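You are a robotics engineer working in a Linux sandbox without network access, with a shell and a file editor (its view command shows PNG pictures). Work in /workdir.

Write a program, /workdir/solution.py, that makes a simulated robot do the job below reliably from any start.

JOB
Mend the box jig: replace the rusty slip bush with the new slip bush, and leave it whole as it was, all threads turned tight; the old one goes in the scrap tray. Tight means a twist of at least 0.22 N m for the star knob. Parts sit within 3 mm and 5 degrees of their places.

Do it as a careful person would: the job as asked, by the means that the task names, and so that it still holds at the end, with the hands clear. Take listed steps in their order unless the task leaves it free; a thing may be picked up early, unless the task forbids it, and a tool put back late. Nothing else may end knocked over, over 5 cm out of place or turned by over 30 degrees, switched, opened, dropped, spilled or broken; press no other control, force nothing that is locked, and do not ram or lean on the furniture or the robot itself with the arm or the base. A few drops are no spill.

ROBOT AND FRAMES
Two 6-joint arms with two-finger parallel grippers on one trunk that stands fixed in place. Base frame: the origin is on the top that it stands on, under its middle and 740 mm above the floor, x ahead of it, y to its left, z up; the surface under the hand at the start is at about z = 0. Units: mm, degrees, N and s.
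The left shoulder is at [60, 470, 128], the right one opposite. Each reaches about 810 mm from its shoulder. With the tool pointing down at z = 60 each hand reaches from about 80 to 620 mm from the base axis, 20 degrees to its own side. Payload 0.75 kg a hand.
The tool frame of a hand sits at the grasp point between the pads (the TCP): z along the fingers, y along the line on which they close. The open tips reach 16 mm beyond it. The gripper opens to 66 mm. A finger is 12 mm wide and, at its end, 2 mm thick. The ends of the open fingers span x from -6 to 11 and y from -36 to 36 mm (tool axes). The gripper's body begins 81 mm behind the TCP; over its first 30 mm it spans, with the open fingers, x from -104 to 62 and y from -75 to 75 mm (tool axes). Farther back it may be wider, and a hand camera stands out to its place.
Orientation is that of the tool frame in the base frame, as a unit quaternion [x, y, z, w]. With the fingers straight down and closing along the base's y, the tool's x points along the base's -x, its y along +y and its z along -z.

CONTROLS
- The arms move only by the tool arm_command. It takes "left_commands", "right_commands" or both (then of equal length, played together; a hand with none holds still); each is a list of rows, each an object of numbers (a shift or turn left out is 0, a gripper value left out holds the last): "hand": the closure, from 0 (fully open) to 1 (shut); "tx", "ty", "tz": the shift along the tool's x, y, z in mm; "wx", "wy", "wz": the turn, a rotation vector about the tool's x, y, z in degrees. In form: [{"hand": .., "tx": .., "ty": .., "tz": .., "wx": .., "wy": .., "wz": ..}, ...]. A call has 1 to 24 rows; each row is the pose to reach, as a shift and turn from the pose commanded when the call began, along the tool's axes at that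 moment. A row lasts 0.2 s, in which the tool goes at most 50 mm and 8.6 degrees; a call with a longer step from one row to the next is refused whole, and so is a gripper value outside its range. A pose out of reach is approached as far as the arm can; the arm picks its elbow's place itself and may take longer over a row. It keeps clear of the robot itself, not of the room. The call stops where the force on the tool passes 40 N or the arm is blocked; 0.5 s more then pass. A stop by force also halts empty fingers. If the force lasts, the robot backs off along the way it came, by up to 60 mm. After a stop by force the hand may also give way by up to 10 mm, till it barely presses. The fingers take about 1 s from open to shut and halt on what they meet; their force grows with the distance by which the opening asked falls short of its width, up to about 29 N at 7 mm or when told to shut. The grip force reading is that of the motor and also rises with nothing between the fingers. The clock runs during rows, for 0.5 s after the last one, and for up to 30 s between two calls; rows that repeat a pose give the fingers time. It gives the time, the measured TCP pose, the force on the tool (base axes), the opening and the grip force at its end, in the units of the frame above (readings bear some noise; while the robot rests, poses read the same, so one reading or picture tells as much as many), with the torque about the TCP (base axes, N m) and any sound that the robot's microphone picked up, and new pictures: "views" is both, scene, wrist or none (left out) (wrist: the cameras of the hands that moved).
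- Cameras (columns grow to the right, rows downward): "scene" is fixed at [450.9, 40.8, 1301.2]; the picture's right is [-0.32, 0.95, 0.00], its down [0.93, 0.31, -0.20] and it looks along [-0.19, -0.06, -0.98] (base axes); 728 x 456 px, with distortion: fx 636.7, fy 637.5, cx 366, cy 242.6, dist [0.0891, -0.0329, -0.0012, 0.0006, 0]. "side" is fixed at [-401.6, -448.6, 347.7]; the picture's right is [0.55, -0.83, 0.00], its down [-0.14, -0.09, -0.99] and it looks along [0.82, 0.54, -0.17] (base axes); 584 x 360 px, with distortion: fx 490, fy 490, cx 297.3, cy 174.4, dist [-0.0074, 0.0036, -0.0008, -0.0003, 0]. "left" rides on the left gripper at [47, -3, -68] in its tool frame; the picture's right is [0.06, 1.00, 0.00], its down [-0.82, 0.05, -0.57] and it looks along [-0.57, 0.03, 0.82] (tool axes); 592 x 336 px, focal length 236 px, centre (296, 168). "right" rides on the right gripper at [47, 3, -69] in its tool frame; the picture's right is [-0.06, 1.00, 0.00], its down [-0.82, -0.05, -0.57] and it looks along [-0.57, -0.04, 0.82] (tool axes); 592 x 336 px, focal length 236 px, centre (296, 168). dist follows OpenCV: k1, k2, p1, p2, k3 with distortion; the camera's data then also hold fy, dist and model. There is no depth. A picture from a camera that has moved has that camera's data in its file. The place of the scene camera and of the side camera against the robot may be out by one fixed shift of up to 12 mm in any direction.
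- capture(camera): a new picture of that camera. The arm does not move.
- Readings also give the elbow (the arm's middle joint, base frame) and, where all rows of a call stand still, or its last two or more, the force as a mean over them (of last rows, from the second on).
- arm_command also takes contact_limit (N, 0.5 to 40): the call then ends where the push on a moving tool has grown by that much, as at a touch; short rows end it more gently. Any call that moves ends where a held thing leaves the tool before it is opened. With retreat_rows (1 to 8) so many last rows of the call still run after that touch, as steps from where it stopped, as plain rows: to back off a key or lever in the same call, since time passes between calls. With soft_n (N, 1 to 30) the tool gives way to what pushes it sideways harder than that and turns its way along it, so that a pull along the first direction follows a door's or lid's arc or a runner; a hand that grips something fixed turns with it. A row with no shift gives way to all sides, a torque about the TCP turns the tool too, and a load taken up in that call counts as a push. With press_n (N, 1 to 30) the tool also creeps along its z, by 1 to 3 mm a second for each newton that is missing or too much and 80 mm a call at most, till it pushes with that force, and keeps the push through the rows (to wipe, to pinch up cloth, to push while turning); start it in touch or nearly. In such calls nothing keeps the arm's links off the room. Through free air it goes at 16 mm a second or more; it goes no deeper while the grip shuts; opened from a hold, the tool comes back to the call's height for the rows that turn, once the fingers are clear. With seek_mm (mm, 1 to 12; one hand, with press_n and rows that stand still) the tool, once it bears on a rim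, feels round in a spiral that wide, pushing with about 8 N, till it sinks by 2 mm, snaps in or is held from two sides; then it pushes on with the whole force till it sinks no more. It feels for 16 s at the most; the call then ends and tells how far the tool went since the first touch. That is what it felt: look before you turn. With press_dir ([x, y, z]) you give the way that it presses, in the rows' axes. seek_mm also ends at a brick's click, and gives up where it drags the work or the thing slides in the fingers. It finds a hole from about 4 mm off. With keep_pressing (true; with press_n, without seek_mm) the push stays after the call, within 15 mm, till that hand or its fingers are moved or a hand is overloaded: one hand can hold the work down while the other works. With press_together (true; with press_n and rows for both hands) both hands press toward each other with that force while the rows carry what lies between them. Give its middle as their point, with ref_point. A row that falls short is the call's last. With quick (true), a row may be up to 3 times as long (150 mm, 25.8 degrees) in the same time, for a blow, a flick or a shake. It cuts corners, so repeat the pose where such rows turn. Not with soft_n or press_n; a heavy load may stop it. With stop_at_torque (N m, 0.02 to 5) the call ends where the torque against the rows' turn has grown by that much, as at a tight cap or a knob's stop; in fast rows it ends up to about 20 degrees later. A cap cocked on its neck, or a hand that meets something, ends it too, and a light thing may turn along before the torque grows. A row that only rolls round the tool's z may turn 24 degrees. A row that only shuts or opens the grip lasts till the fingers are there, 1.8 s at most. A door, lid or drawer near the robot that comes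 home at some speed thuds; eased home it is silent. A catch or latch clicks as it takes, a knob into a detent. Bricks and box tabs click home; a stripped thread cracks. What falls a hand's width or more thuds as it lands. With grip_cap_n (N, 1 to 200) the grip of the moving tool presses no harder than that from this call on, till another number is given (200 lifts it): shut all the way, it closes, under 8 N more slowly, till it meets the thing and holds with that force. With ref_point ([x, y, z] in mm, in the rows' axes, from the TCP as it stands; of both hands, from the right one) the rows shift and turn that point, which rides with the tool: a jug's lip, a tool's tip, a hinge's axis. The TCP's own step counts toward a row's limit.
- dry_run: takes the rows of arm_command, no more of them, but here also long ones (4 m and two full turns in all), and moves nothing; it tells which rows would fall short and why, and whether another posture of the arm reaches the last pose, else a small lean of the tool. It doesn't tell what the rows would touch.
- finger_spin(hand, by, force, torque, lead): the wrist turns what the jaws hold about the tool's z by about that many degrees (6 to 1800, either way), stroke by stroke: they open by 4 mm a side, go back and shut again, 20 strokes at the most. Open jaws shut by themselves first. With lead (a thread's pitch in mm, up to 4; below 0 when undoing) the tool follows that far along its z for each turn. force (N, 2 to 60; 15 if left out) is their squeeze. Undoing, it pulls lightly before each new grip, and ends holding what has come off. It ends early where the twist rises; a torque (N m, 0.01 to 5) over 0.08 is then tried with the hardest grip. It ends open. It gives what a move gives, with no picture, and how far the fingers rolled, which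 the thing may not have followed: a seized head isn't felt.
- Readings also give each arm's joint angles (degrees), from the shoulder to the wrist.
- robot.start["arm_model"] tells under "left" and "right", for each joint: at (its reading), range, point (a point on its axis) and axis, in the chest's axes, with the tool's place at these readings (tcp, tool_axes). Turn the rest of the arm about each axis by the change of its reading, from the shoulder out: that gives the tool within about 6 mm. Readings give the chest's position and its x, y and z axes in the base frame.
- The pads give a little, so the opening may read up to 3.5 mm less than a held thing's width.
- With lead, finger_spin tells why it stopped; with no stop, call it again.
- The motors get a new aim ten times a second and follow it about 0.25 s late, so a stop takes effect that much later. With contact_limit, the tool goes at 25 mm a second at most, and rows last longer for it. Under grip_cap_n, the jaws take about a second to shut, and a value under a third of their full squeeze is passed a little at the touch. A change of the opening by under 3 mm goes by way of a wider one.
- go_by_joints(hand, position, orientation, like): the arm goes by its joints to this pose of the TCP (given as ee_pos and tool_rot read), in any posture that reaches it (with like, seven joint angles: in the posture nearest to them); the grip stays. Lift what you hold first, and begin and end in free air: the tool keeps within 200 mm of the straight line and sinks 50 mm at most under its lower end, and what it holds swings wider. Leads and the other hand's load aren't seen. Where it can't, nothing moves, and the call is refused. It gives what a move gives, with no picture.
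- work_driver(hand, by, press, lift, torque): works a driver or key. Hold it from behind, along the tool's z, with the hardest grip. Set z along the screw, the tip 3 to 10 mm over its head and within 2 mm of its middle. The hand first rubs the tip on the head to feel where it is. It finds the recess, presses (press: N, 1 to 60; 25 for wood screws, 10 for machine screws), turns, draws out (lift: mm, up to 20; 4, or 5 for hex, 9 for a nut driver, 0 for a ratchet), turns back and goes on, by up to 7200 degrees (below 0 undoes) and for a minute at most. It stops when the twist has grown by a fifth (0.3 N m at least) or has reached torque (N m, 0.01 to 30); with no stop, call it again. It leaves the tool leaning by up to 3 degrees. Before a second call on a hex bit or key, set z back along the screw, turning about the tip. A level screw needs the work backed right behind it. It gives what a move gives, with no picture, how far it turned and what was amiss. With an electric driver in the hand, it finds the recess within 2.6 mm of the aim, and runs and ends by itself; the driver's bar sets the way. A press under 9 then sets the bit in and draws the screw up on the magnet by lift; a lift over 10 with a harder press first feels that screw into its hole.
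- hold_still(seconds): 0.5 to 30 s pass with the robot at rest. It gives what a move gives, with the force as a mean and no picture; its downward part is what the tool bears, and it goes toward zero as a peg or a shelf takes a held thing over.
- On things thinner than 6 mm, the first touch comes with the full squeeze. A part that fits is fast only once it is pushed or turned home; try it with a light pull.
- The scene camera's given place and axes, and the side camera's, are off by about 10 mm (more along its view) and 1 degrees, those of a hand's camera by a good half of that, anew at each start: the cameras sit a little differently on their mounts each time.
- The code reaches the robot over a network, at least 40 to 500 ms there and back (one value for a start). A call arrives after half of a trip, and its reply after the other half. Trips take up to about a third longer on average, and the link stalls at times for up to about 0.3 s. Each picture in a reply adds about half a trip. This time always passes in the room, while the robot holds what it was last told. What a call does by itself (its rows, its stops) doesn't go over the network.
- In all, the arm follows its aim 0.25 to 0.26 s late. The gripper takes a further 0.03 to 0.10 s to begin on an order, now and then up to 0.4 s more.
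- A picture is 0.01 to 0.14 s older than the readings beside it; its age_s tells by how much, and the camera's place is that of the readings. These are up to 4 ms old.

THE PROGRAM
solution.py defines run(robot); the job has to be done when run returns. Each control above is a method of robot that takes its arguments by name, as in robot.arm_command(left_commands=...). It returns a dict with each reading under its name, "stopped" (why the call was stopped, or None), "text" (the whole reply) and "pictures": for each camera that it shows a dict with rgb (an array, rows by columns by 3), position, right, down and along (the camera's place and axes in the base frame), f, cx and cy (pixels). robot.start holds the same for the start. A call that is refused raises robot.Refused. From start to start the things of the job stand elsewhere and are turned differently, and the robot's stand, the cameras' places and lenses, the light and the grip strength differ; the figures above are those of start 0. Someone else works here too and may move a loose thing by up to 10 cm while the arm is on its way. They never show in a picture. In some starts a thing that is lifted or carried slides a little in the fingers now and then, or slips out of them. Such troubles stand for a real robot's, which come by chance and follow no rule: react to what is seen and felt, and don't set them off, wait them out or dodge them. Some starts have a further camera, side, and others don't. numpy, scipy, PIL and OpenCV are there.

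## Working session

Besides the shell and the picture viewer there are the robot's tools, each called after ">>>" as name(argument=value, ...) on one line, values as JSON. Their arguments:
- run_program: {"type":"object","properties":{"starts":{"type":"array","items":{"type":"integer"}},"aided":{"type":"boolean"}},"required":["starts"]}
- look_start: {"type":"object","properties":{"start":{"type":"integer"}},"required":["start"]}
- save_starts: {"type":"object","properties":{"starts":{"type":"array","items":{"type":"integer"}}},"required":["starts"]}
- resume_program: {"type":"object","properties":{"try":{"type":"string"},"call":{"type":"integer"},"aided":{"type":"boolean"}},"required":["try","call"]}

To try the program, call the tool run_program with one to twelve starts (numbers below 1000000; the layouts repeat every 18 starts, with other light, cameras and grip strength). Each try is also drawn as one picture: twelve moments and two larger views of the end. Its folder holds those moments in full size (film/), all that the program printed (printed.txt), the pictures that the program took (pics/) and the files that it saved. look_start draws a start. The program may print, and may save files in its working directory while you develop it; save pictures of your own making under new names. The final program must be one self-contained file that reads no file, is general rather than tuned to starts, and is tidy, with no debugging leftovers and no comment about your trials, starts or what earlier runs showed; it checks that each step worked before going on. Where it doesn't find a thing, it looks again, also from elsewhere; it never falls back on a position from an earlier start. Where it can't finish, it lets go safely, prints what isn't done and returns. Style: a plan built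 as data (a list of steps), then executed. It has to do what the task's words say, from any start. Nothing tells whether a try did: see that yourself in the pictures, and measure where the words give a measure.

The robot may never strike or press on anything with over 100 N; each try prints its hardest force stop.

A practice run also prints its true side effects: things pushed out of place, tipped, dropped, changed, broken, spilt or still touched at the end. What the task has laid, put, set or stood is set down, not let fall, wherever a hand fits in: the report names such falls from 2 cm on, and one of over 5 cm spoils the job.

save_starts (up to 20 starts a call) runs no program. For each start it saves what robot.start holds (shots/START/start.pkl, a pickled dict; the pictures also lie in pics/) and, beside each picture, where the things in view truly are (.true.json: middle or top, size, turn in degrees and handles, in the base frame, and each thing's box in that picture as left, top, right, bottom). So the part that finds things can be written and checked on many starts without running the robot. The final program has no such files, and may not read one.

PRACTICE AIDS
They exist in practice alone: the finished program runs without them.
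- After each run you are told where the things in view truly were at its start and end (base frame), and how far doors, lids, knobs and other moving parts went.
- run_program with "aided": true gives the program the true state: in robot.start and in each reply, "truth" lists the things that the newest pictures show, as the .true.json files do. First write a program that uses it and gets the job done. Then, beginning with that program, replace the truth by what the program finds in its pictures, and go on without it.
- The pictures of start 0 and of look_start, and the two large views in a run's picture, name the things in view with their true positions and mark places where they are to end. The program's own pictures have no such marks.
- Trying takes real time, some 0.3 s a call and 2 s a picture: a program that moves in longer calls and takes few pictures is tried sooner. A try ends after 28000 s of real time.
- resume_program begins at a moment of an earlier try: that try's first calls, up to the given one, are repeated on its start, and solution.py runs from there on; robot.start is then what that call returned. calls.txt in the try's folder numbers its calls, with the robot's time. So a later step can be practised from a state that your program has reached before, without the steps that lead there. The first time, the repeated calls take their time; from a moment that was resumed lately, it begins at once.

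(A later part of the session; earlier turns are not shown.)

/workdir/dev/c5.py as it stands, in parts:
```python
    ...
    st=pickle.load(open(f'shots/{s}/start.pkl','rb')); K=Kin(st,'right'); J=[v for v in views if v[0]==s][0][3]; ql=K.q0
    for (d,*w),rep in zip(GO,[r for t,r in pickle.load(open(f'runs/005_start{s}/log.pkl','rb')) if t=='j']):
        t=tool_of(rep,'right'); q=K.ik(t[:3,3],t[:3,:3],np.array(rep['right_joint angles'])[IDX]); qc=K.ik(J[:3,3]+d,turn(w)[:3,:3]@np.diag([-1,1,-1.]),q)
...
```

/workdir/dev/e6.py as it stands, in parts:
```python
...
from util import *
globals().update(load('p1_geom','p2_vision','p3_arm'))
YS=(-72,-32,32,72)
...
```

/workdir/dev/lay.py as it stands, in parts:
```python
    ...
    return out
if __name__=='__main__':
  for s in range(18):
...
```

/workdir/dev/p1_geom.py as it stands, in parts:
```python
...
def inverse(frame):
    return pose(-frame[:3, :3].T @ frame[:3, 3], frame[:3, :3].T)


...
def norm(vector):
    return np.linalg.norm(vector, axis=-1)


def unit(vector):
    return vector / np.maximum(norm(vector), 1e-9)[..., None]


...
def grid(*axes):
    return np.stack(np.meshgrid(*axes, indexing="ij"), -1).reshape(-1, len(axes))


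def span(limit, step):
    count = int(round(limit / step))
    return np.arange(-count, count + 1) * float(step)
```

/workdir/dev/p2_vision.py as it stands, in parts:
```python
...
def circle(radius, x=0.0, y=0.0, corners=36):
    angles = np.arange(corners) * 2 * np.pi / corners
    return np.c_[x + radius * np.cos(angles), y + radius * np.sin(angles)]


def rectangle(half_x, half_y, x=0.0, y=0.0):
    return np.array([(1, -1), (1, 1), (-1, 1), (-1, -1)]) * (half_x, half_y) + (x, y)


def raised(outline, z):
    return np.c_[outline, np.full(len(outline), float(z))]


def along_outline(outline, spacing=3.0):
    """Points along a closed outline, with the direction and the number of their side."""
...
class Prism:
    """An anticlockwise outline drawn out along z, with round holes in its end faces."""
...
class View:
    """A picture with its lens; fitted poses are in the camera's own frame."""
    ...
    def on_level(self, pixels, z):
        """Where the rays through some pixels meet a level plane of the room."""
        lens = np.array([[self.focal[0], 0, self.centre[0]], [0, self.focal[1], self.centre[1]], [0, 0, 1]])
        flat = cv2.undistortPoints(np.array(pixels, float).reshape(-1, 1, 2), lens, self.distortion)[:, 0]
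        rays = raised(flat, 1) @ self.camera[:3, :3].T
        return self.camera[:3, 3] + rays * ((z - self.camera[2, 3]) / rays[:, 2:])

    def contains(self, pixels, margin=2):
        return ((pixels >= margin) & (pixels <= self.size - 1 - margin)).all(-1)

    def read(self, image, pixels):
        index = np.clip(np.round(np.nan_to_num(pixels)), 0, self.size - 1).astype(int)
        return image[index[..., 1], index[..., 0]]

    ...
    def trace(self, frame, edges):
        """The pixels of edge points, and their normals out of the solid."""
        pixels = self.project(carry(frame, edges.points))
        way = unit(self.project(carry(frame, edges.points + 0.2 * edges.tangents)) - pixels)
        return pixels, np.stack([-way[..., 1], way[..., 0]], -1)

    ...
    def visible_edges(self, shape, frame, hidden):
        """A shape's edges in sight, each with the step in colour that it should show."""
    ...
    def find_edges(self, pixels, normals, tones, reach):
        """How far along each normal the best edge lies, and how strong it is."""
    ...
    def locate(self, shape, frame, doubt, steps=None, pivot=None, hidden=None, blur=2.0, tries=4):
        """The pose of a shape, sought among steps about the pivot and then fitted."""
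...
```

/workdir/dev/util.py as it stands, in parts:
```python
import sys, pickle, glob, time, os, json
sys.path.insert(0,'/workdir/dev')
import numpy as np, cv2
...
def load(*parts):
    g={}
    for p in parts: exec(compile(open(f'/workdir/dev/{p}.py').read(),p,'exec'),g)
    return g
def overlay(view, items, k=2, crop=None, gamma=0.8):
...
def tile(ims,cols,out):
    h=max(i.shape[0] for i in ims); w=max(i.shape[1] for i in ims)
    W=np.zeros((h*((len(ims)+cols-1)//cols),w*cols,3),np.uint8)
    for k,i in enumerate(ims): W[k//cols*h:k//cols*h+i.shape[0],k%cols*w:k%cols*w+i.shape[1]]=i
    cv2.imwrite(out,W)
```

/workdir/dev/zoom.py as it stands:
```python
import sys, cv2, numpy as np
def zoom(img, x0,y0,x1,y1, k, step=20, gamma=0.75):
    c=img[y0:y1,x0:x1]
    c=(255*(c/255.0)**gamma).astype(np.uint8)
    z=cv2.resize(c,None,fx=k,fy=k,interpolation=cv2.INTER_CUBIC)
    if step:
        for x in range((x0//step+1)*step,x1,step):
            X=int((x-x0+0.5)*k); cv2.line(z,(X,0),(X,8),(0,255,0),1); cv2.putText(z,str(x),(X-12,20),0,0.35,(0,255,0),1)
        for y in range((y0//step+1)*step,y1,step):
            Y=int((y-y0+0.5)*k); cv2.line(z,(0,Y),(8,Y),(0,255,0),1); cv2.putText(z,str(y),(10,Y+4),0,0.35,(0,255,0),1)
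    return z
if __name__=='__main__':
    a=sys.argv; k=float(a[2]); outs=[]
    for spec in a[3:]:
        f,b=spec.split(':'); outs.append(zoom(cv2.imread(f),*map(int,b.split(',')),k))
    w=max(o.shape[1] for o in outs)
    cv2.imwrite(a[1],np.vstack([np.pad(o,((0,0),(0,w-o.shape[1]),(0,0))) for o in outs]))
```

```bash
cd /workdir; d=$(ls -d runs/* | tail -1); echo $d; cut -c1-230 $d/dbg.txt
```

```text
runs/008_start4
True
fix 0 [-2.38  1.11  1.05  2.6   1.55  2.03] 0.92 615
fix 1 [-0.32 -0.48  0.02 -0.15  0.06  0.14] 0.97 514
fix 2 [-0.29  0.16 -0.11 -0.53 -0.29  0.01] 0.93 297
2 grip 30.1 [ -0.09  -0.63 113.73  -0.1   -0.17 -89.77] 33.3 33.3 [4.2, 5.6, 0.4] [-0.27, 0.02, -0.04] ([322.0, -20.0, 102.0], -90.0, 0) None []
2 loosen 31.1 [  0.01  -0.53 113.73  -0.03  -0.18 -86.69] 33.3 33.0 [2.7, 4.4, -5.5] [-0.11, -0.07, -0.07] ([322.0, -20.0, 102.0], -87.0, 0) None []
2 loosen 32.1 [  0.01  -0.63 113.73  -0.06  -0.2  -82.56] 33.3 33.4 [4.5, 6.1, -2.5] [-0.23, -0.01, -0.08] ([322.0, -20.0, 102.0], -83.0, 0) None []
2 loosen 33.1 [  0.11  -0.63 113.72  -0.09  -0.23 -78.9 ] 33.3 33.4 [4.6, 5.5, -3.9] [-0.23, -0.12, -0.08] ([322.0, -20.0, 102.0], -79.0, 0) None []
2 loosen 34.1 [  0.21  -0.62 113.84   0.    -0.13 -74.82] 33.3 32.9 [4.3, 5.7, -0.5] [-0.23, -0.03, -0.06] ([322.0, -20.0, 102.0], -75.0, 0) None []
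2 loosen 35.1 [  0.21  -0.53 113.83  -0.03  -0.16 -70.65] 33.3 32.8 [4.3, 7.4, 0.3] [-0.26, 0.05, -0.04] ([322.0, -20.0, 102.0], -71.0, 0) None []
2 loosen 36.1 [  0.31  -0.53 113.83   0.06  -0.2  -66.71] 33.3 32.8 [4.5, 5.9, -3.6] [-0.2, -0.1, -0.06] ([322.0, -20.0, 102.0], -67.0, 0) None []
3 rolled 39.3 [  -0.79   -0.13  114.76    0.09    0.15 -162.62] 33.3 33.3 [6.1, 7.7, -0.4] [0.11, 0.29, -0.02] ([322.0, -20.0, 103.0], -163.0, 0) None []
3 grip 46.4 [  0.21   0.38 115.75  -0.24  -0.04 -90.31] 33.3 32.7 [-5.3, -7.2, -0.3] [0.21, 0.09, 0.04] ([322.0, -20.0, 103.0], -164.0, 0) None []
4 rolled 49.8 [   0.1     0.47  116.33   -0.25   -0.34 -162.7 ] 33.3 33.1 [-4.6, -7.1, 3.2] [-0.29, -0.18, -0.07] ([322.0, -20.0, 104.0], 124.0, 0) None []
4 grip 61.7 [  0.23   0.08 117.61   0.16   0.34 -90.  ] 33.3 32.9 [3.3, 8.2, -2.6] [0.0, -0.12, -0.04] ([322.0, -20.0, 104.0], 124.0, 0) None []
5 rolled 65.1 [  -0.37    0.08  118.32   -0.22    0.66 -162.38] 33.3 33.1 [3.9, 8.7, 1.0] [-0.11, 0.12, -0.1] ([322.0, -20.0, 105.0], 52.0, 0) None []
5 grip 74.2 [  0.11  -0.03 118.15   0.14  -0.04 -90.32] 33.3 32.7 [3.6, 7.5, 0.9] [-0.13, -0.2, -0.03] ([322.0, -20.0, 105.0], 52.0, 0) None []
6 rolled 77.6 [  -0.39   -0.03  119.28    0.09    0.32 -162.71] 33.3 32.9 [2.6, 4.8, 0.4] [-0.14, 0.13, -0.08] ([322.0, -20.0, 106.0], -20.0, 0) None []
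6 grip 84.7 [  0.11  -0.13 119.15   0.02  -0.04 -90.14] 33.3 32.6 [-2.8, -4.9, 0.3] [0.02, -0.01, 0.04] ([322.0, -20.0, 106.0], -20.0, 0) None []
7 rolled 88.1 [  -0.1     0.06  120.13    0.09   -0.17 -162.35] 33.3 32.9 [-2.8, -6.4, 2.8] [-0.23, -0.07, -0.09] ([322.0, -20.0, 107.0], -92.0, 0) None []
7 grip 95.5 [  0.31  -0.23 119.75   0.15  -0.04 -90.06] 33.3 32.5 [3.5, 7.4, -3.2] [-0.02, -0.03, 0.06] ([322.0, -20.0, 107.0], -92.0, 0) None []
8 rolled 98.9 [  -0.18   -0.02  120.6    -0.07    0.49 -162.7 ] 33.3 33.6 [4.4, 8.2, -1.0] [-0.24, 0.15, -0.08] ([322.0, -20.0, 108.0], -164.0, 0) None []
8 grip 106.0 [  0.1    0.76 119.24   0.02  -0.17 -89.97] 33.3 33.0 [-2.4, -4.8, 1.8] [0.01, 0.1, -0.02] ([322.0, -20.0, 108.0], -164.0, 0) None []
9 rolled 109.4 [   0.59    0.56  120.39    0.23   -0.51 -162.78] 33.3 32.8 [-1.0, -2.6, 4.6] [-0.08, -0.08, -0.06] ([322.0, -20.0, 109.0], 123.0, 0) None []
9 grip 119.7 [  0.11  -0.33 122.28   0.41   0.08 -90.14] 33.4 32.5 [2.7, 6.4, -2.7] [0.01, -0.03, -0.04] ([322.0, -20.0, 109.0], 123.0, 0) None []
10 rolled 123.1 [  -0.19   -0.53  123.19    0.11    0.49 -162.22] 33.3 32.8 [1.7, 6.4, 0.6] [0.15, 0.03, 0.0] ([322.0, -20.0, 110.0], 52.0, 1) None []
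fix 11 [ 0.   -0.04  0.1   0.33  0.57 -0.18] 0.96 246
12 grip 140.3 [ -0.3    0.13 122.67   0.45   0.38  53.63] 33.3 33.0 [-2.4, -4.8, 0.3] [0.04, -0.04, 0.01] ([322.0, -20.0, 110.0], 52.0, 0) None []
13 lift 141.8 [  0.27   0.2  131.77  -0.03   0.04  53.98] 33.3 33.2 [-0.8, 0.8, -2.8] [0.09, 0.01, -0.03] ([322.0, -20.0, 119.0], 52.0, 0) None []
14 lift 142.9 [ -0.23   0.76 151.69   0.08  -0.09  54.16] 33.3 33.1 [0.2, -0.2, -3.8] [0.11, -0.04, -0.06] ([322.0, -19.0, 139.0], 52.0, 1) None []
15 over 146.9 [-150.36 -119.82   44.84    0.03    0.04   53.86] 33.3 33.5 [0.6, 0.8, 2.4] [-0.12, 0.01, 0.01] ([171.0, -139.0, 31.0], 52.0, 0) None []
16 down 148.8 [-149.39 -120.28   25.55    0.08    0.08   53.82] 33.3 32.7 [-0.4, -0.4, 15.1] [-0.13, 0.1, -0.02] ([172.0, -140.0, 12.0], 52.0, 0) None []
17 up 152.6 [-149.28 -119.68   59.64    0.08   -0.15   53.97] 55.4 0.1 [0.7, -0.1, -2.1] [0.02, -0.01, -0.01] ([172.0, -140.0, 12.0], 52.0, 0) None []
18 up 154.1 [-149.25 -119.26  150.03    0.07   -0.15   54.05] 55.4 0.0 [0.2, 0.3, -3.1] [0.1, -0.06, -0.02] ([172.0, -140.0, 12.0], 52.0, 0) None []
fix 19 [ 0.18 -0.21  0.15 -0.04  0.08  0.17] 0.98 412
fix 20 [-0.3  -0.04 -0.13 -0.01  0.02  0.05] 0.96 338
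21 at bar 166.0 [-0.02  2.43 96.97 -0.1   0.25 90.02] 40.3 0.1 [1.4, 0.7, 1.9] [-0.08, 0.05, -0.03] ([322.0, -20.0, 85.0], -90.0, 0) None []
22 grip 167.5 [-0.02  2.53 96.47 -0.1   0.25 90.02] 21.9 33.3 [1.5, 2.1, 9.4] [-0.18, 0.18, -0.01] ([322.0, -20.0, 85.0], -90.0, 0) None []
23 lift 169.0 [  0.26   2.73 102.25  -0.22   0.39  89.83] 21.9 33.5 [-2.3, -2.3, -7.4] [0.06, -0.08, 0.07] ([322.0, -20.0, 91.0], -90.0, 0) None []
24 lift 170.8 [ -0.24   2.44 106.17  -0.09   0.51  89.86] 21.9 32.9 [0.1, 1.5, -4.9] [0.04, 0.01, 0.01] ([322.0, -20.0, 95.0], -90.0, 0) None []
25 lift 172.5 [ -0.56   3.73 113.37  -0.09   0.39  90.01] 21.9 32.8 [1.9, 3.9, -2.9] [-0.03, 0.06, 0.0] ([321.0, -19.0, 102.0], -90.0, 0) None []
26 lift 174.2 [ -0.67   3.53 122.65  -0.21   0.51  90.18] 21.9 32.3 [-1.9, -1.6, -5.6] [0.1, -0.05, -0.02] ([322.0, -19.0, 111.0], -90.0, 0) None []
27 lift 175.6 [ -0.15   2.63 138.89   0.04   0.63  90.17] 21.9 33.1 [-0.8, -0.4, -5.9] [0.13, -0.08, -0.04] ([322.0, -20.0, 128.0], -90.0, 0) None []
28 over 178.9 [-120.45   31.16   38.76   -0.25    0.46   89.99] 21.9 32.9 [0.7, 0.9, -1.0] [-0.13, 0.08, 0.0] ([202.0, 10.0, 27.0], -90.0, 0) None []
29 down 180.8 [-120.18   32.22   16.66   -0.3     0.44   89.85] 21.9 32.8 [0.4, -0.8, 8.2] [-0.2, 0.2, -0.01] ([202.0, 11.0, 5.0], -90.0, 0) None []
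30 up 184.8 [-118.55   33.61   63.53    0.29   -0.3    90.06] 45.0 0.0 [-1.2, -1.1, -2.7] [0.09, -0.03, -0.03] ([202.0, 11.0, 5.0], -90.0, 0) None []
31 up 186.3 [-121.1    31.42  151.69    0.12   -0.23   90.05] 45.0 0.0 [0.6, -0.7, -2.3] [0.13, -0.06, 0.01] ([202.0, 11.0, 5.0], -90.0, 0) None []
fix 32 [ 0.06  0.75 -0.55 -0.13 -0.09 -0.04] 0.99 218
fix 33 [ 0.3  -1.82  1.28  0.82 -0.33 -0.16] 0.96 262
fix 34 [ 5.91 -4.98 -4.31  1.46  4.51  0.5 ] 0.58 155
fix 35 [-2.1   3.79 -2.4  -0.6   0.36  0.28] 0.85 191
fix 36 [-0.15 -6.26  0.3   0.12  0.14 -0.02] 0.91 171
37 at 203.0 [ -0.52 -29.4   81.21  -0.21  -0.04  90.03] 35.8 0.1 [-3.5, -5.0, -1.5] [0.12, -0.04, -0.03] ([322.0, -52.0, 62.0], -90.0, 0) None []
38 grip 204.3 [ -0.1  -29.21  81.42  -0.09  -0.04  90.03] 22.7 33.1 [-3.2, -4.6, 0.4] [0.07, -0.06, 0.02] ([322.0, -52.0, 62.0], -90.0, 0) None []
39 lift 205.8 [  0.22 -29.25  89.79  -0.07  -0.04  89.94] 22.7 33.2 [-0.6, 0.1, -3.9] [0.1, -0.11, 0.01] ([322.0, -52.0, 71.0], -90.0, 0) None []
40 lift 207.4 [  0.15 -29.3   97.54  -0.06  -0.04  90.  ] 22.7 33.7 [0.4, -0.5, -3.1] [0.11, -0.05, -0.01] ([322.0, -52.0, 78.0], -90.0, 0) None []
41 lift 209.0 [  0.7  -29.06 105.82   0.08  -0.18  90.23] 22.7 33.6 [0.2, 0.8, -3.0] [0.09, -0.07, 0.01] ([323.0, -52.0, 86.0], -90.0, 0) None []
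42 lift 210.3 [  0.06 -28.83 151.15  -0.01  -0.15  89.99] 22.7 33.1 [0.1, -1.1, -3.2] [0.11, -0.09, 0.04] ([322.0, -51.0, 132.0], -90.0, 0) None []
43 over 213.9 [-201.83  -59.4    56.46   -0.06   -0.19   89.76] 22.7 33.0 [0.6, 0.3, 1.6] [-0.11, 0.08, 0.0] ([123.0, -86.0, 36.0], -90.0, 0) None []
44 down 215.6 [-200.74  -59.47   38.71    0.38   -0.28   89.87] 22.7 32.5 [-0.7, -0.1, 4.2] [-0.05, 0.04, 0.02] ([124.0, -86.0, 18.0], -90.0, 0) None []
45 up 219.2 [-198.81  -58.18   69.46    0.01    0.06   90.12] 44.8 0.1 [0.0, -0.4, -3.2] [0.07, -0.02, -0.03] ([124.0, -86.0, 18.0], -90.0, 0) None []
46 up 220.7 [-198.93  -59.59  149.32    0.1     0.21   90.13] 44.8 0.0 [0.7, 0.5, -2.7] [0.11, 0.0, -0.01] ([124.0, -86.0, 18.0], -90.0, 0) None []
fix 47 [ 0.07  3.32  0.68 -0.49 -0.13 -0.16] 0.95 211
fix 48 [-0.73 -2.47 -1.14  0.2   0.17  0.11] 0.94 237
fix 49 [1.09 0.33 0.7  0.26 0.03 0.08] 0.86 173
50 above 233.5 [-110.44 -208.99  150.86    0.01   -0.03   90.03] 44.8 0.0 [2.2, 3.8, 0.5] [-0.1, 0.05, 0.01] ([212.0, -228.0, 18.0], 19.0, 0) None []
51 above 238.0 [-110.23 -205.93   69.71    0.15    0.13   89.92] 44.8 0.1 [0.7, 0.1, 0.5] [0.1, -0.05, 0.0] ([135.0, -191.0, 12.0], 65.0, 90) None []
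52 at 239.1 [-109.92 -205.32   38.5    -0.07   -0.04   89.98] 44.8 0.0 [0.6, 0.1, 2.9] [-0.07, 0.04, 0.0] ([135.0, -191.0, 12.0], 65.0, 90) None []
53 grip 240.9 [-110.19 -205.62   37.28   -0.08   -0.16   89.8 ] 0.0 23.2 [0.7, 0.9, 1.0] [-0.02, 0.02, -0.02] ([135.0, -191.0, 12.0], 65.0, 90) None []
54 lift 242.4 [-110.   -204.67   60.32   -0.16    0.14   90.09] 0.0 23.3 [-0.2, 0.4, -3.1] [0.08, -0.06, 0.03] ([135.0, -191.0, 12.0], 65.0, 90) None []
fix 55 [-0.26 -1.41 -0.65 -0.37 -0.07 -0.15] 1.0 123
56 over 247.9 [ -0.15 -29.7  105.31   0.08   0.1   89.97] 0.0 23.8 [-2.7, -5.7, -0.6] [0.06, -0.1, 0.01] ([135.0, -191.0, 12.0], 65.0, 90) None []
57 insert 249.2 [ -0.4  -29.26  99.28   0.06  -0.03  90.09] 0.0 23.5 [1.0, 0.9, 1.9] [-0.11, 0.05, 0.02] ([135.0, -191.0, 12.0], 65.0, 90) None []
58 insert 250.5 [ -0.25 -29.63  95.27   0.05  -0.16  90.05] 0.0 23.2 [0.7, 1.7, 2.2] [-0.11, 0.1, -0.02] ([135.0, -191.0, 12.0], 65.0, 90) None []
59 insert 251.9 [  0.49 -29.64  91.94   0.05  -0.16  90.02] 0.0 23.2 [0.2, 1.2, 1.9] [-0.1, 0.06, 0.0] ([135.0, -191.0, 12.0], 65.0, 90) None []
60 insert 253.2 [ -0.68 -29.59  84.98  -0.09  -0.15  89.97] 0.0 23.5 [0.7, 1.4, 2.6] [-0.09, 0.06, 0.02] ([135.0, -191.0, 12.0], 65.0, 90) None []
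61 insert 254.5 [ -0.2  -29.37  78.34   0.02  -0.16  89.92] 0.0 23.4 [1.4, 0.9, 2.0] [-0.09, 0.06, 0.0] ([135.0, -191.0, 12.0], 65.0, 90) None []
62 open 260.4 [  0.39 -30.09  76.49  -0.09   0.22  90.08] 12.2 0.1 [-1.1, -2.7, 2.5] [0.29, -0.19, 0.01] ([135.0, -191.0, 12.0], 65.0, 90) None []
fix 63 [-0.14  2.94  0.3   0.29  0.13  0.09] 0.95 92
64 done 261.8 [  1.14 -25.79  86.24   0.69  -0.33  90.06] 12.3 0.0 [1.1, 2.3, 1.7] [-0.1, 0.05, -0.01] ([135.0, -191.0, 12.0], 65.0, 90) None []
```

```bash
cd /workdir; cat > dev/showlog.py <<'E'
import sys; sys.path.insert(0,'/workdir/dev')
from util import *
log=pickle.load(open(sys.argv[1]+'/log.pkl','rb')); ims=[]
for i in map(int,sys.argv[4:]):
    im=cv2.resize(log[i]['pic']['rgb'][...,::-1],None,fx=float(sys.argv[3]),fy=float(sys.argv[3]),interpolation=cv2.INTER_CUBIC).copy()
    cv2.putText(im,f"{i} {log[i]['tag']}",(4,14),0,0.5,(0,255,0),1); ims.append(im)
tile(ims,int(sys.argv[2]),'/tmp/m.png')
E
python dev/showlog.py runs/008_start4 3 1 18 27 32 36 39 42 46 48 50 51 52 55; python - <<'E'
import pickle
log=pickle.load(open('/workdir/runs/008_start4/log.pkl','rb'))
for i,l in enumerate(log):
    for t in l['truth']:
        if t['name']=='new slip bush': print(i,t['centre'],t['tilt'],end='; ')
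E
```

```text
0 [212.0, -228.0, 18.0] 0; 1 [212.0, -228.0, 18.0] 0; 2 [212.0, -228.0, 18.0] 0; 3 [212.0, -228.0, 18.0] 0; 4 [212.0, -228.0, 18.0] 0; 5 [212.0, -228.0, 18.0] 0; 6 [212.0, -228.0, 18.0] 0; 7 [212.0, -228.0, 18.0] 0; 8 [212.0, -228.0, 18.0] 0; 9 [212.0, -228.0, 18.0] 0; 10 [212.0, -228.0, 18.0] 0; 11 [212.0, -228.0, 18.0] 0; 12 [212.0, -228.0, 18.0] 0; 13 [212.0, -228.0, 18.0] 0; 14 [212.0, -228.0, 18.0] 0; 15 [212.0, -228.0, 18.0] 0; 16 [212.0, -228.0, 18.0] 0; 17 [212.0, -228.0, 18.0] 0; 18 [212.0, -228.0, 18.0] 0; 19 [212.0, -228.0, 18.0] 0; 20 [212.0, -228.0, 18.0] 0; 21 [212.0, -228.0, 18.0] 0; 22 [212.0, -228.0, 18.0] 0; 23 [212.0, -228.0, 18.0] 0; 24 [212.0, -228.0, 18.0] 0; 25 [212.0, -228.0, 18.0] 0; 26 [212.0, -228.0, 18.0] 0; 27 [212.0, -228.0, 18.0] 0; 28 [212.0, -228.0, 18.0] 0; 29 [212.0, -228.0, 18.0] 0; 30 [212.0, -228.0, 18.0] 0; 31 [212.0, -228.0, 18.0] 0; 32 [212.0, -228.0, 18.0] 0; 33 [212.0, -228.0, 18.0] 0; 34 [212.0, -228.0, 18.0] 0; 35 [212.0, -228.0, 18.0] 0; 36 [212.0, -228.0, 18.0] 0; 37 [212.0, -228.0, 18.0] 0; 38 [212.0, -228.0, 18.0] 0; 39 [212.0, -228.0, 18.0] 0; 40 [212.0, -228.0, 18.0] 0; 41 [212.0, -228.0, 18.0] 0; 42 [212.0, -228.0, 18.0] 0; 43 [212.0, -228.0, 18.0] 0; 44 [212.0, -228.0, 18.0] 0; 45 [212.0, -228.0, 18.0] 0; 46 [212.0, -228.0, 18.0] 0; 47 [212.0, -228.0, 18.0] 0; 48 [212.0, -228.0, 18.0] 0; 49 [212.0, -228.0, 18.0] 0; 50 [212.0, -228.0, 18.0] 0; 51 [135.0, -191.0, 12.0] 90; 52 [135.0, -191.0, 12.0] 90; 53 [135.0, -191.0, 12.0] 90; 54 [135.0, -191.0, 12.0] 90; 55 [135.0, -191.0, 12.0] 90; 56 [135.0, -191.0, 12.0] 90; 57 [135.0, -191.0, 12.0] 90; 58 [135.0, -191.0, 12.0] 90; 59 [135.0, -191.0, 12.0] 90; 60 [135.0, -191.0, 12.0] 90; 61 [135.0, -191.0, 12.0] 90; 62 [135.0, -191.0, 12.0] 90; 63 [135.0, -191.0, 12.0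] 90; 64 [135.0, -191.0, 12.0] 90; 
```

View /tmp/m.png

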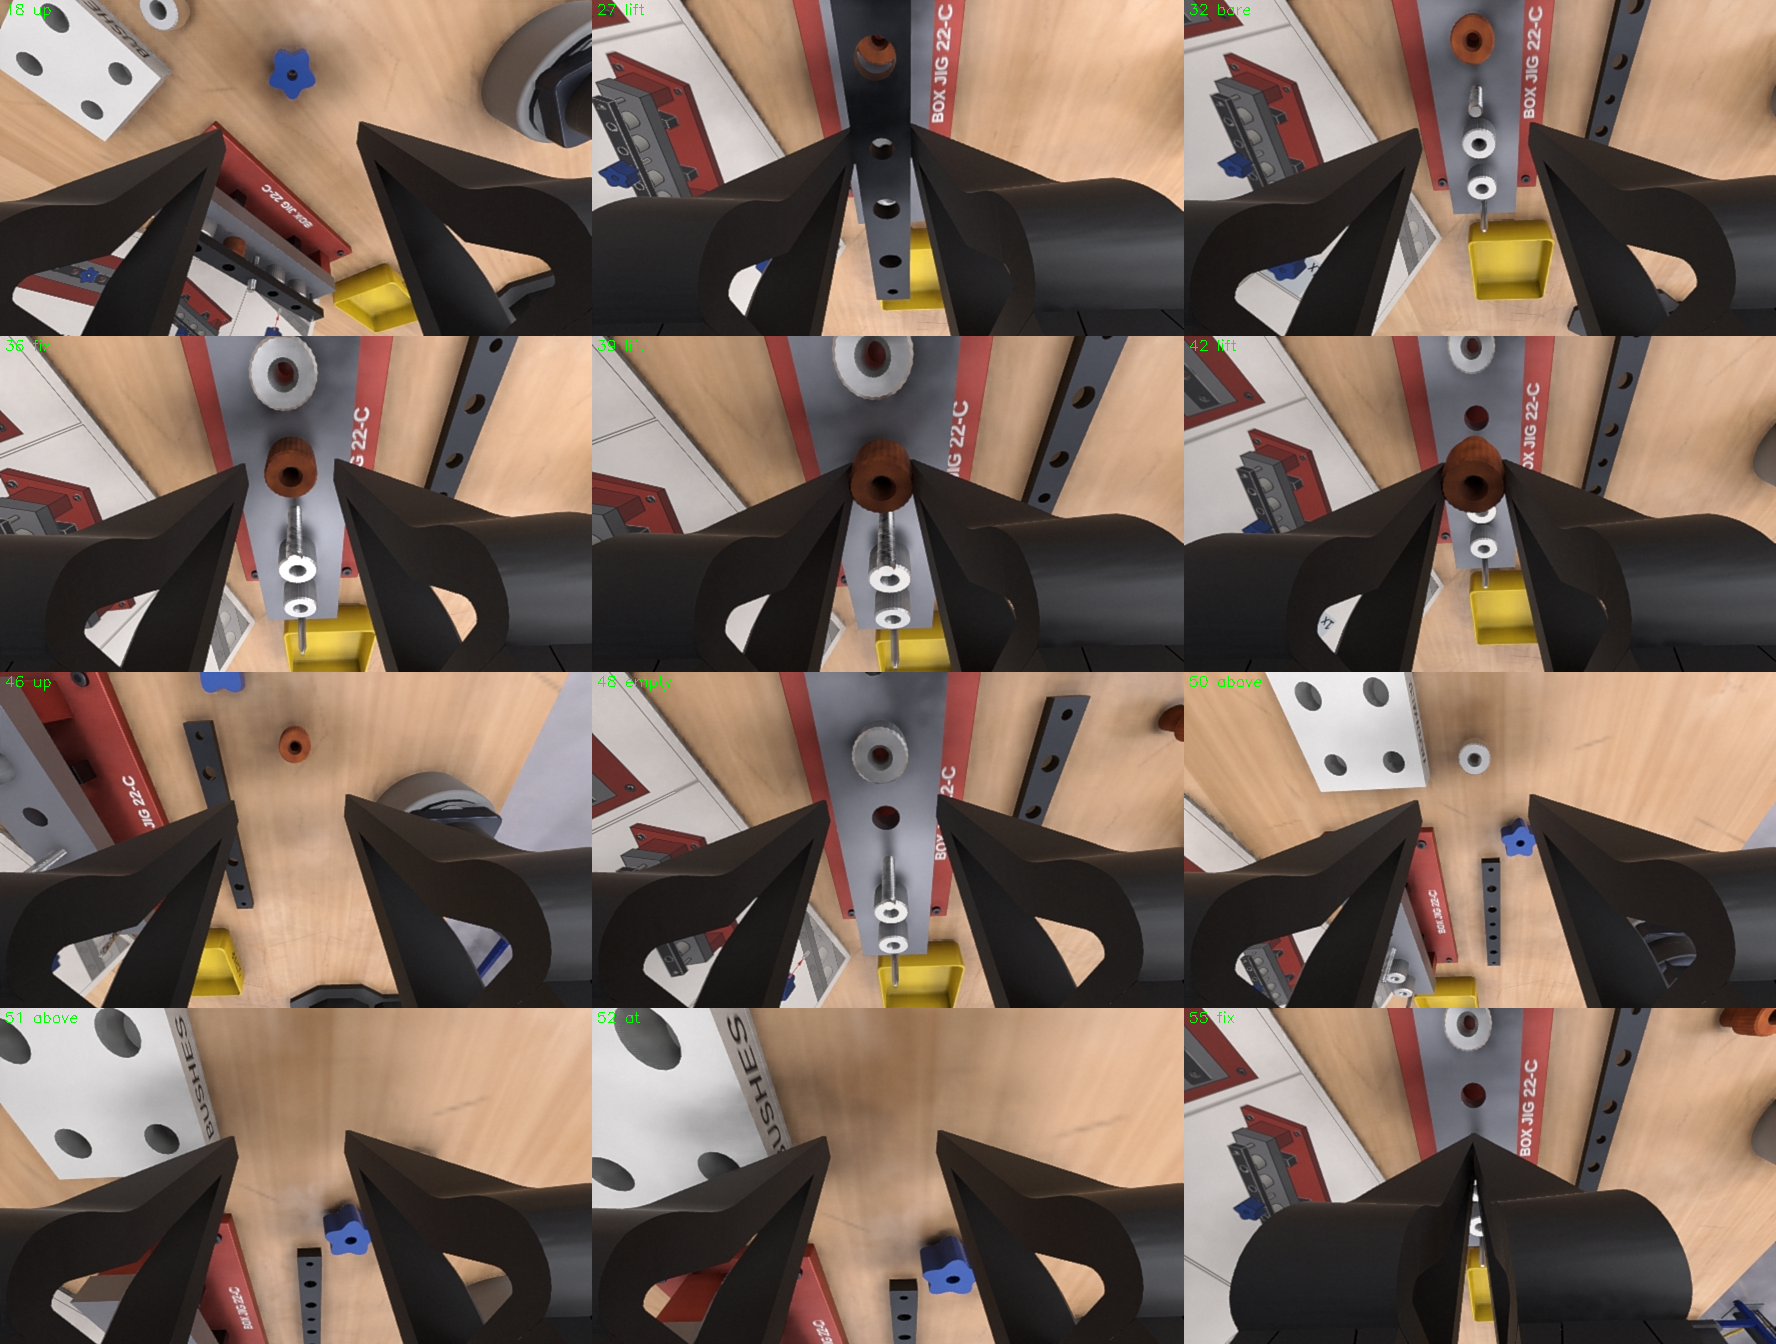

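```bash
cd /workdir; python - <<'E'
import sys; sys.path.insert(0,'/workdir/dev')
from util import *
from zoom import zoom
log=pickle.load(open('runs/008_start4/log.pkl','rb'))
def z(i,box,k): return zoom(log[i]['pic']['rgb'][...,::-1].copy(),*box,k)
tile([z(48,(230,30,350,190),5),z(33,(130,30,310,270),3.3),z(47,(230,30,350,190),5),z(42,(230,50,350,210),5),z(14,(230,50,350,210),5),z(45,(230,30,350,190),5)],3,'/tmp/z.png')
E
python dev/showlog.py runs/008_start4 3 1 33 34 47 19 20 22 25 30 31
```

```text
(no output)
```

View /tmp/z.png

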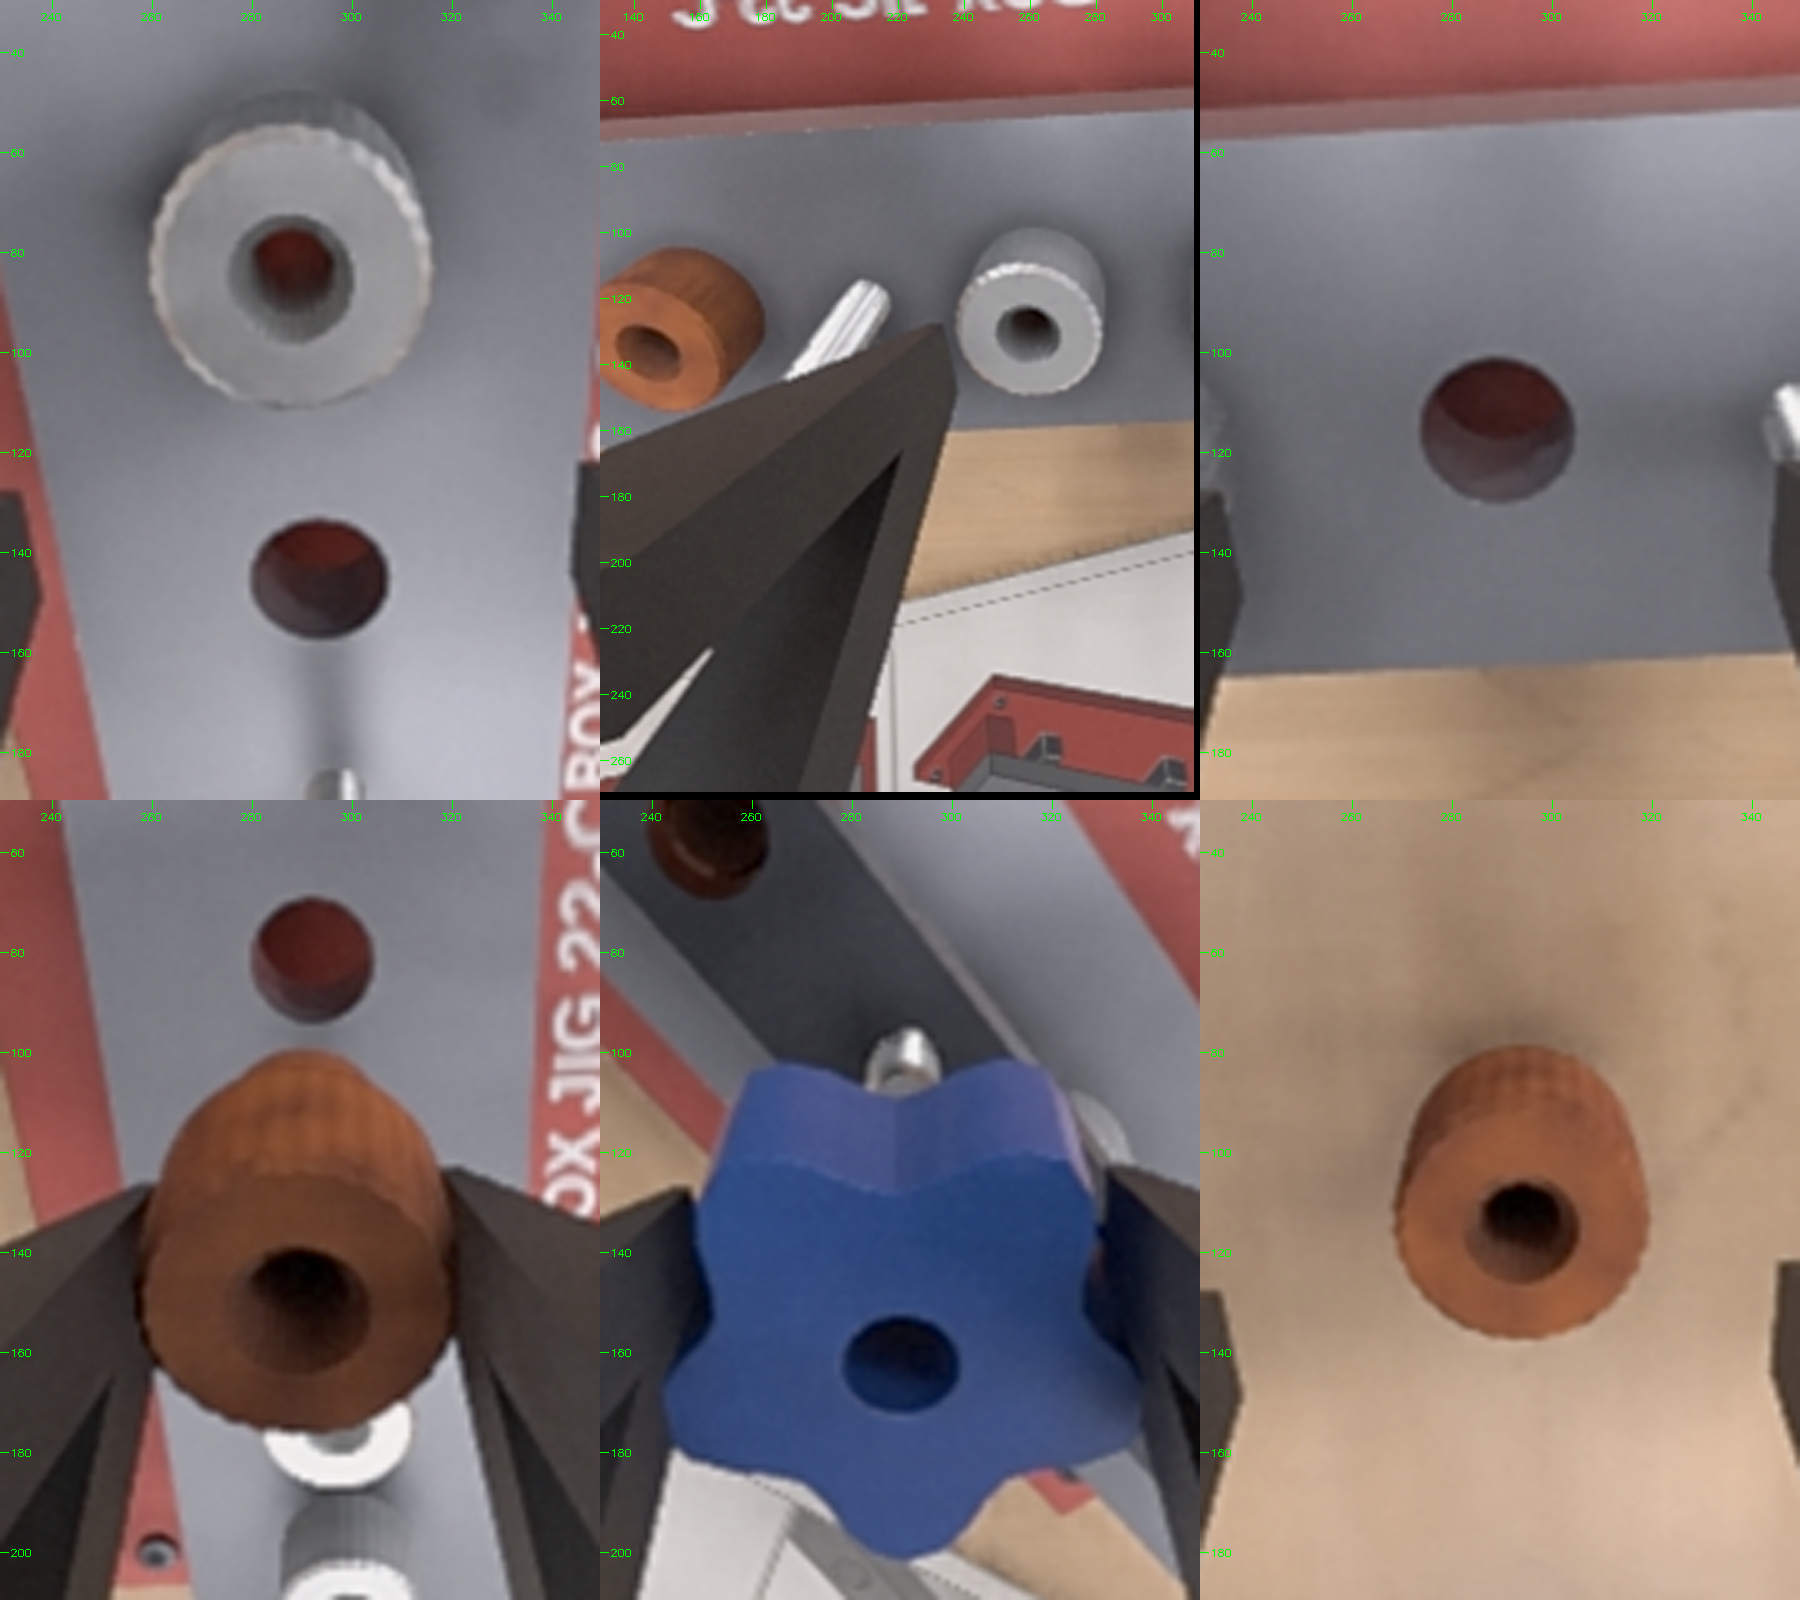

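View /tmp/m.png

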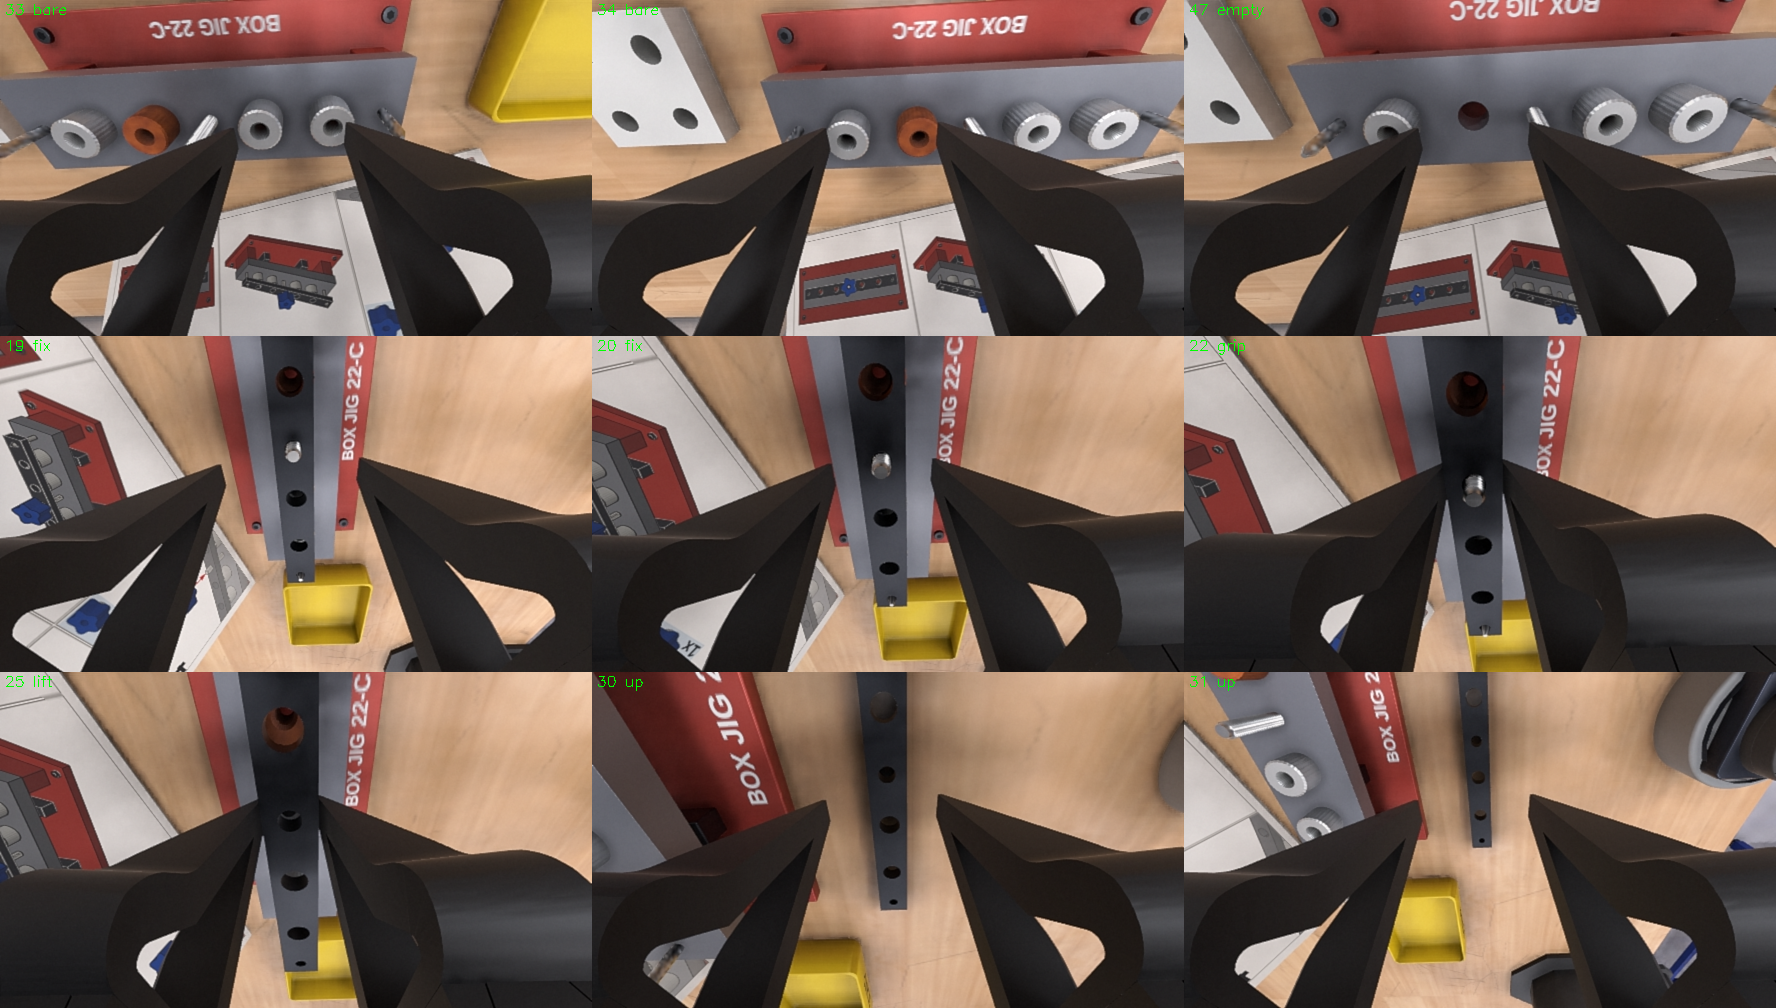

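```bash
cd /workdir; cat > dev/m1.py <<'E'
import sys; sys.path.insert(0,'/workdir/dev')
from util import *
globals().update(load('p1_geom','p2_vision','p3_arm'))
log=pickle.load(open('runs/008_start4/log.pkl','rb'))
YS=(-72,-32,32,72)
def jig(bushes,bar=False):
    S=[Prism(rectangle(60,130),0,10,RED),Prism(rectangle(30,117.6),43.2,62,GREY,holes=[(8.5,0,y) for y in YS if y not in bushes])]+[Prism(rectangle(30,15,0,y),10,43,RED,traced=False) for y in(-100,100)]
    S+=[Prism(circle(12,0,y),62,80,c,holes=[(5.2,0,y)]) for y,c in bushes.items()]
    S+=[Prism(circle(4,0,y,12),62,100,METAL,traced=False) for y in(-104,0,104)]
    return S
def getview(i):
    v=View(log[i]['pic']); v.camera=log[i]['camera']; v.hidden=log[i]['hidden']; return v
def meas(v,frame,r,x,y,z,tone=1,reach=3):
    pts,tan,_=along_outline(circle(r,x,y,48)[::-1],0.3)
    e=Edges(raised(pts,z),raised(tan,0),np.tile(unit(np.ones(3))*tone,(len(pts),1)))
    px,n=v.trace(frame,e); off,st=v.find_edges(px,n,e.tones,reach); ok=(st>12)&v.contains(px,4)&(v.read(v.hidden,px)==0)
    if ok.sum()<25: return None
    keep=v.camera; v.camera=inverse(frame); P=v.on_level((px+off[:,None]*n)[ok],z)[:,:2]; v.camera=keep
    w=np.ones(len(P))
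    for _ in range(6):
        A=np.c_[2*P,np.ones(len(P))]; s=np.linalg.lstsq(A*w[:,None],(P**2).sum(1)*w,rcond=None)[0]; R=np.sqrt(s[2]+s[0]**2+s[1]**2); d=norm(P-s[:2])-R; w=1/(1+(d/0.15)**2)
    return np.array([R,s[0],s[1],np.median(abs(d))])
if __name__=='__main__':
  ims=[]
  for i in (32,33,34,35,36,47,48,49,55):
    v=getview(i); B={-72:METAL,-32:RUST,32:METAL,72:METAL}
    if i>40: B.pop(-32)
    S=jig(B); f=v.locate(S,inverse(v.camera)@log[i]['J'],(15,15,15,3,3,3),grid([0],span(8,2),[0],[0],[0],[0]))
    print(i,round(f.support,2),f.count,gap(log[i]['J']@inverse(f.pose),v.camera))
    for y in YS:
        if y in B: print('   ',y,'bore',meas(v,f.pose,5.2,0,y,80),'head',meas(v,f.pose,12,0,y,80,0,2))
        else: print('   ',y,'hole',meas(v,f.pose,8.5,0,y,62))
    ims.append(overlay(v,[(f.pose,v.visible_edges(S,f.pose,v.hidden))],2,(130,0,460,300)))
  tile(ims,3,'/tmp/m.png')
E
python dev/m1.py
```

```text
32 0.88 411 [-0.01  0.13 -0.34  0.01 -0.07 -0.03]
    -72 bore None head None
    -32 bore [  5.31   0.03 -31.92   0.06] head [ 11.93  -0.12 -32.17   0.07]
    32 bore [ 5.1  -0.02 31.96  0.05] head [11.36  0.09 31.7   0.11]
    72 bore [ 4.99 -0.04 71.78  0.07] head [11.49 -0.02 71.43  0.14]
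33 0.85 480 [ 0.29 -0.67  0.66  0.28 -0.22 -0.25]
    -72 bore [  4.95  -0.37 -71.71   0.32] head [ 12.08  -0.35 -71.05   0.07]
    -32 bore [  5.25   0.03 -32.13   0.04] head [ 11.92  -0.41 -31.32   0.07]
    32 bore [ 5.14  0.04 31.93  0.1 ] head [12.   -0.43 32.21  0.07]
    72 bore [ 4.97 -0.01 71.73  0.14] head [12.   -0.46 71.78  0.06]
34 0.33 184 [10.39 -2.64  1.02  0.39  4.07  0.32]
    -72 bore [  5.84  -0.41 -71.76   0.59] head [ 12.79   0.6  -72.33   0.58]
    -32 bore [  5.15   0.13 -31.65   0.6 ] head [ 12.45   0.37 -32.15   0.55]
    32 bore [ 5.93 -1.48 32.33  0.76] head [11.48 -0.32 32.07  0.57]
    72 bore [ 6.17 -0.9  72.99  0.69] head [11.98  0.98 72.26  0.57]
35 0.84 435 [-1.48 -0.   -1.59 -0.61  0.36  0.26]
    -72 bore [  5.36   0.01 -71.76   0.03] head [ 11.84  -0.15 -71.93   0.09]
    -32 bore [  5.05   0.09 -31.51   0.13] head [ 11.78  -0.04 -32.5    0.06]
    32 bore [ 5.13  0.05 31.83  0.1 ] head [11.24 -0.02 31.81  0.08]
    72 bore [ 5.06  0.07 71.69  0.07] head [11.4  -0.05 71.34  0.18]
36 0.82 378 [-0.13 -4.77  0.63  0.03  0.14 -0.07]
    -72 bore [  5.37   0.02 -71.8    0.02] head [ 11.88  -0.04 -71.94   0.08]
    -32 bore [  5.09   0.   -31.55   0.14] head [ 11.77  -0.01 -32.61   0.06]
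    32 bore [ 5.11  0.03 31.93  0.05] head [11.25 -0.03 31.86  0.11]
    72 bore [ 5.1   0.09 71.87  0.06] head [11.27 -0.08 71.73  0.13]
47 0.82 337 [ 0.05  1.08  0.1   0.27 -0.11 -0.05]
    -72 bore [  5.17  -0.01 -72.14   0.05] head [ 11.64  -0.88 -71.45   0.06]
    -32 hole [  8.18  -0.03 -32.01   0.04]
    32 bore [ 5.2   0.02 32.09  0.03] head [11.87 -0.42 31.23  0.1 ]
    72 bore [ 5.33  0.13 72.12  0.05] head [12.04 -0.31 71.12  0.09]
48 0.88 427 [-0.4  -2.11 -1.11  0.22  0.19  0.1 ]
    -72 bore [  5.34   0.01 -71.78   0.05] head [ 11.99   0.01 -72.01   0.08]
    -32 hole [  8.09  -0.   -31.94   0.04]
    32 bore [ 5.   -0.08 31.81  0.12] head [11.32 -0.1  31.63  0.18]
    72 bore [ 4.99  0.02 71.58  0.14] head [11.48 -0.14 71.27  0.22]
49 0.77 285 [ 0.92  1.65  0.91 -0.   -0.05  0.03]
    -72 bore None head None
    -32 hole [  8.15   0.   -31.69   0.04]
    32 bore [ 5.13  0.05 31.98  0.06] head [11.16  0.04 31.99  0.08]
    72 bore [ 5.04  0.02 71.69  0.06] head [11.25  0.   71.52  0.1 ]
55 0.94 196 [-0.37  0.12 -0.66  0.21 -0.03 -0.19]
    -72 bore [  5.31  -0.03 -71.81   0.03] head [ 11.52  -0.46 -71.84   0.14]
    -32 hole [  8.05   0.01 -31.9    0.05]
    32 bore None head None
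    72 bore [ 4.74  0.31 71.88  0.08] head [11.62  0.12 72.01  0.06]
```

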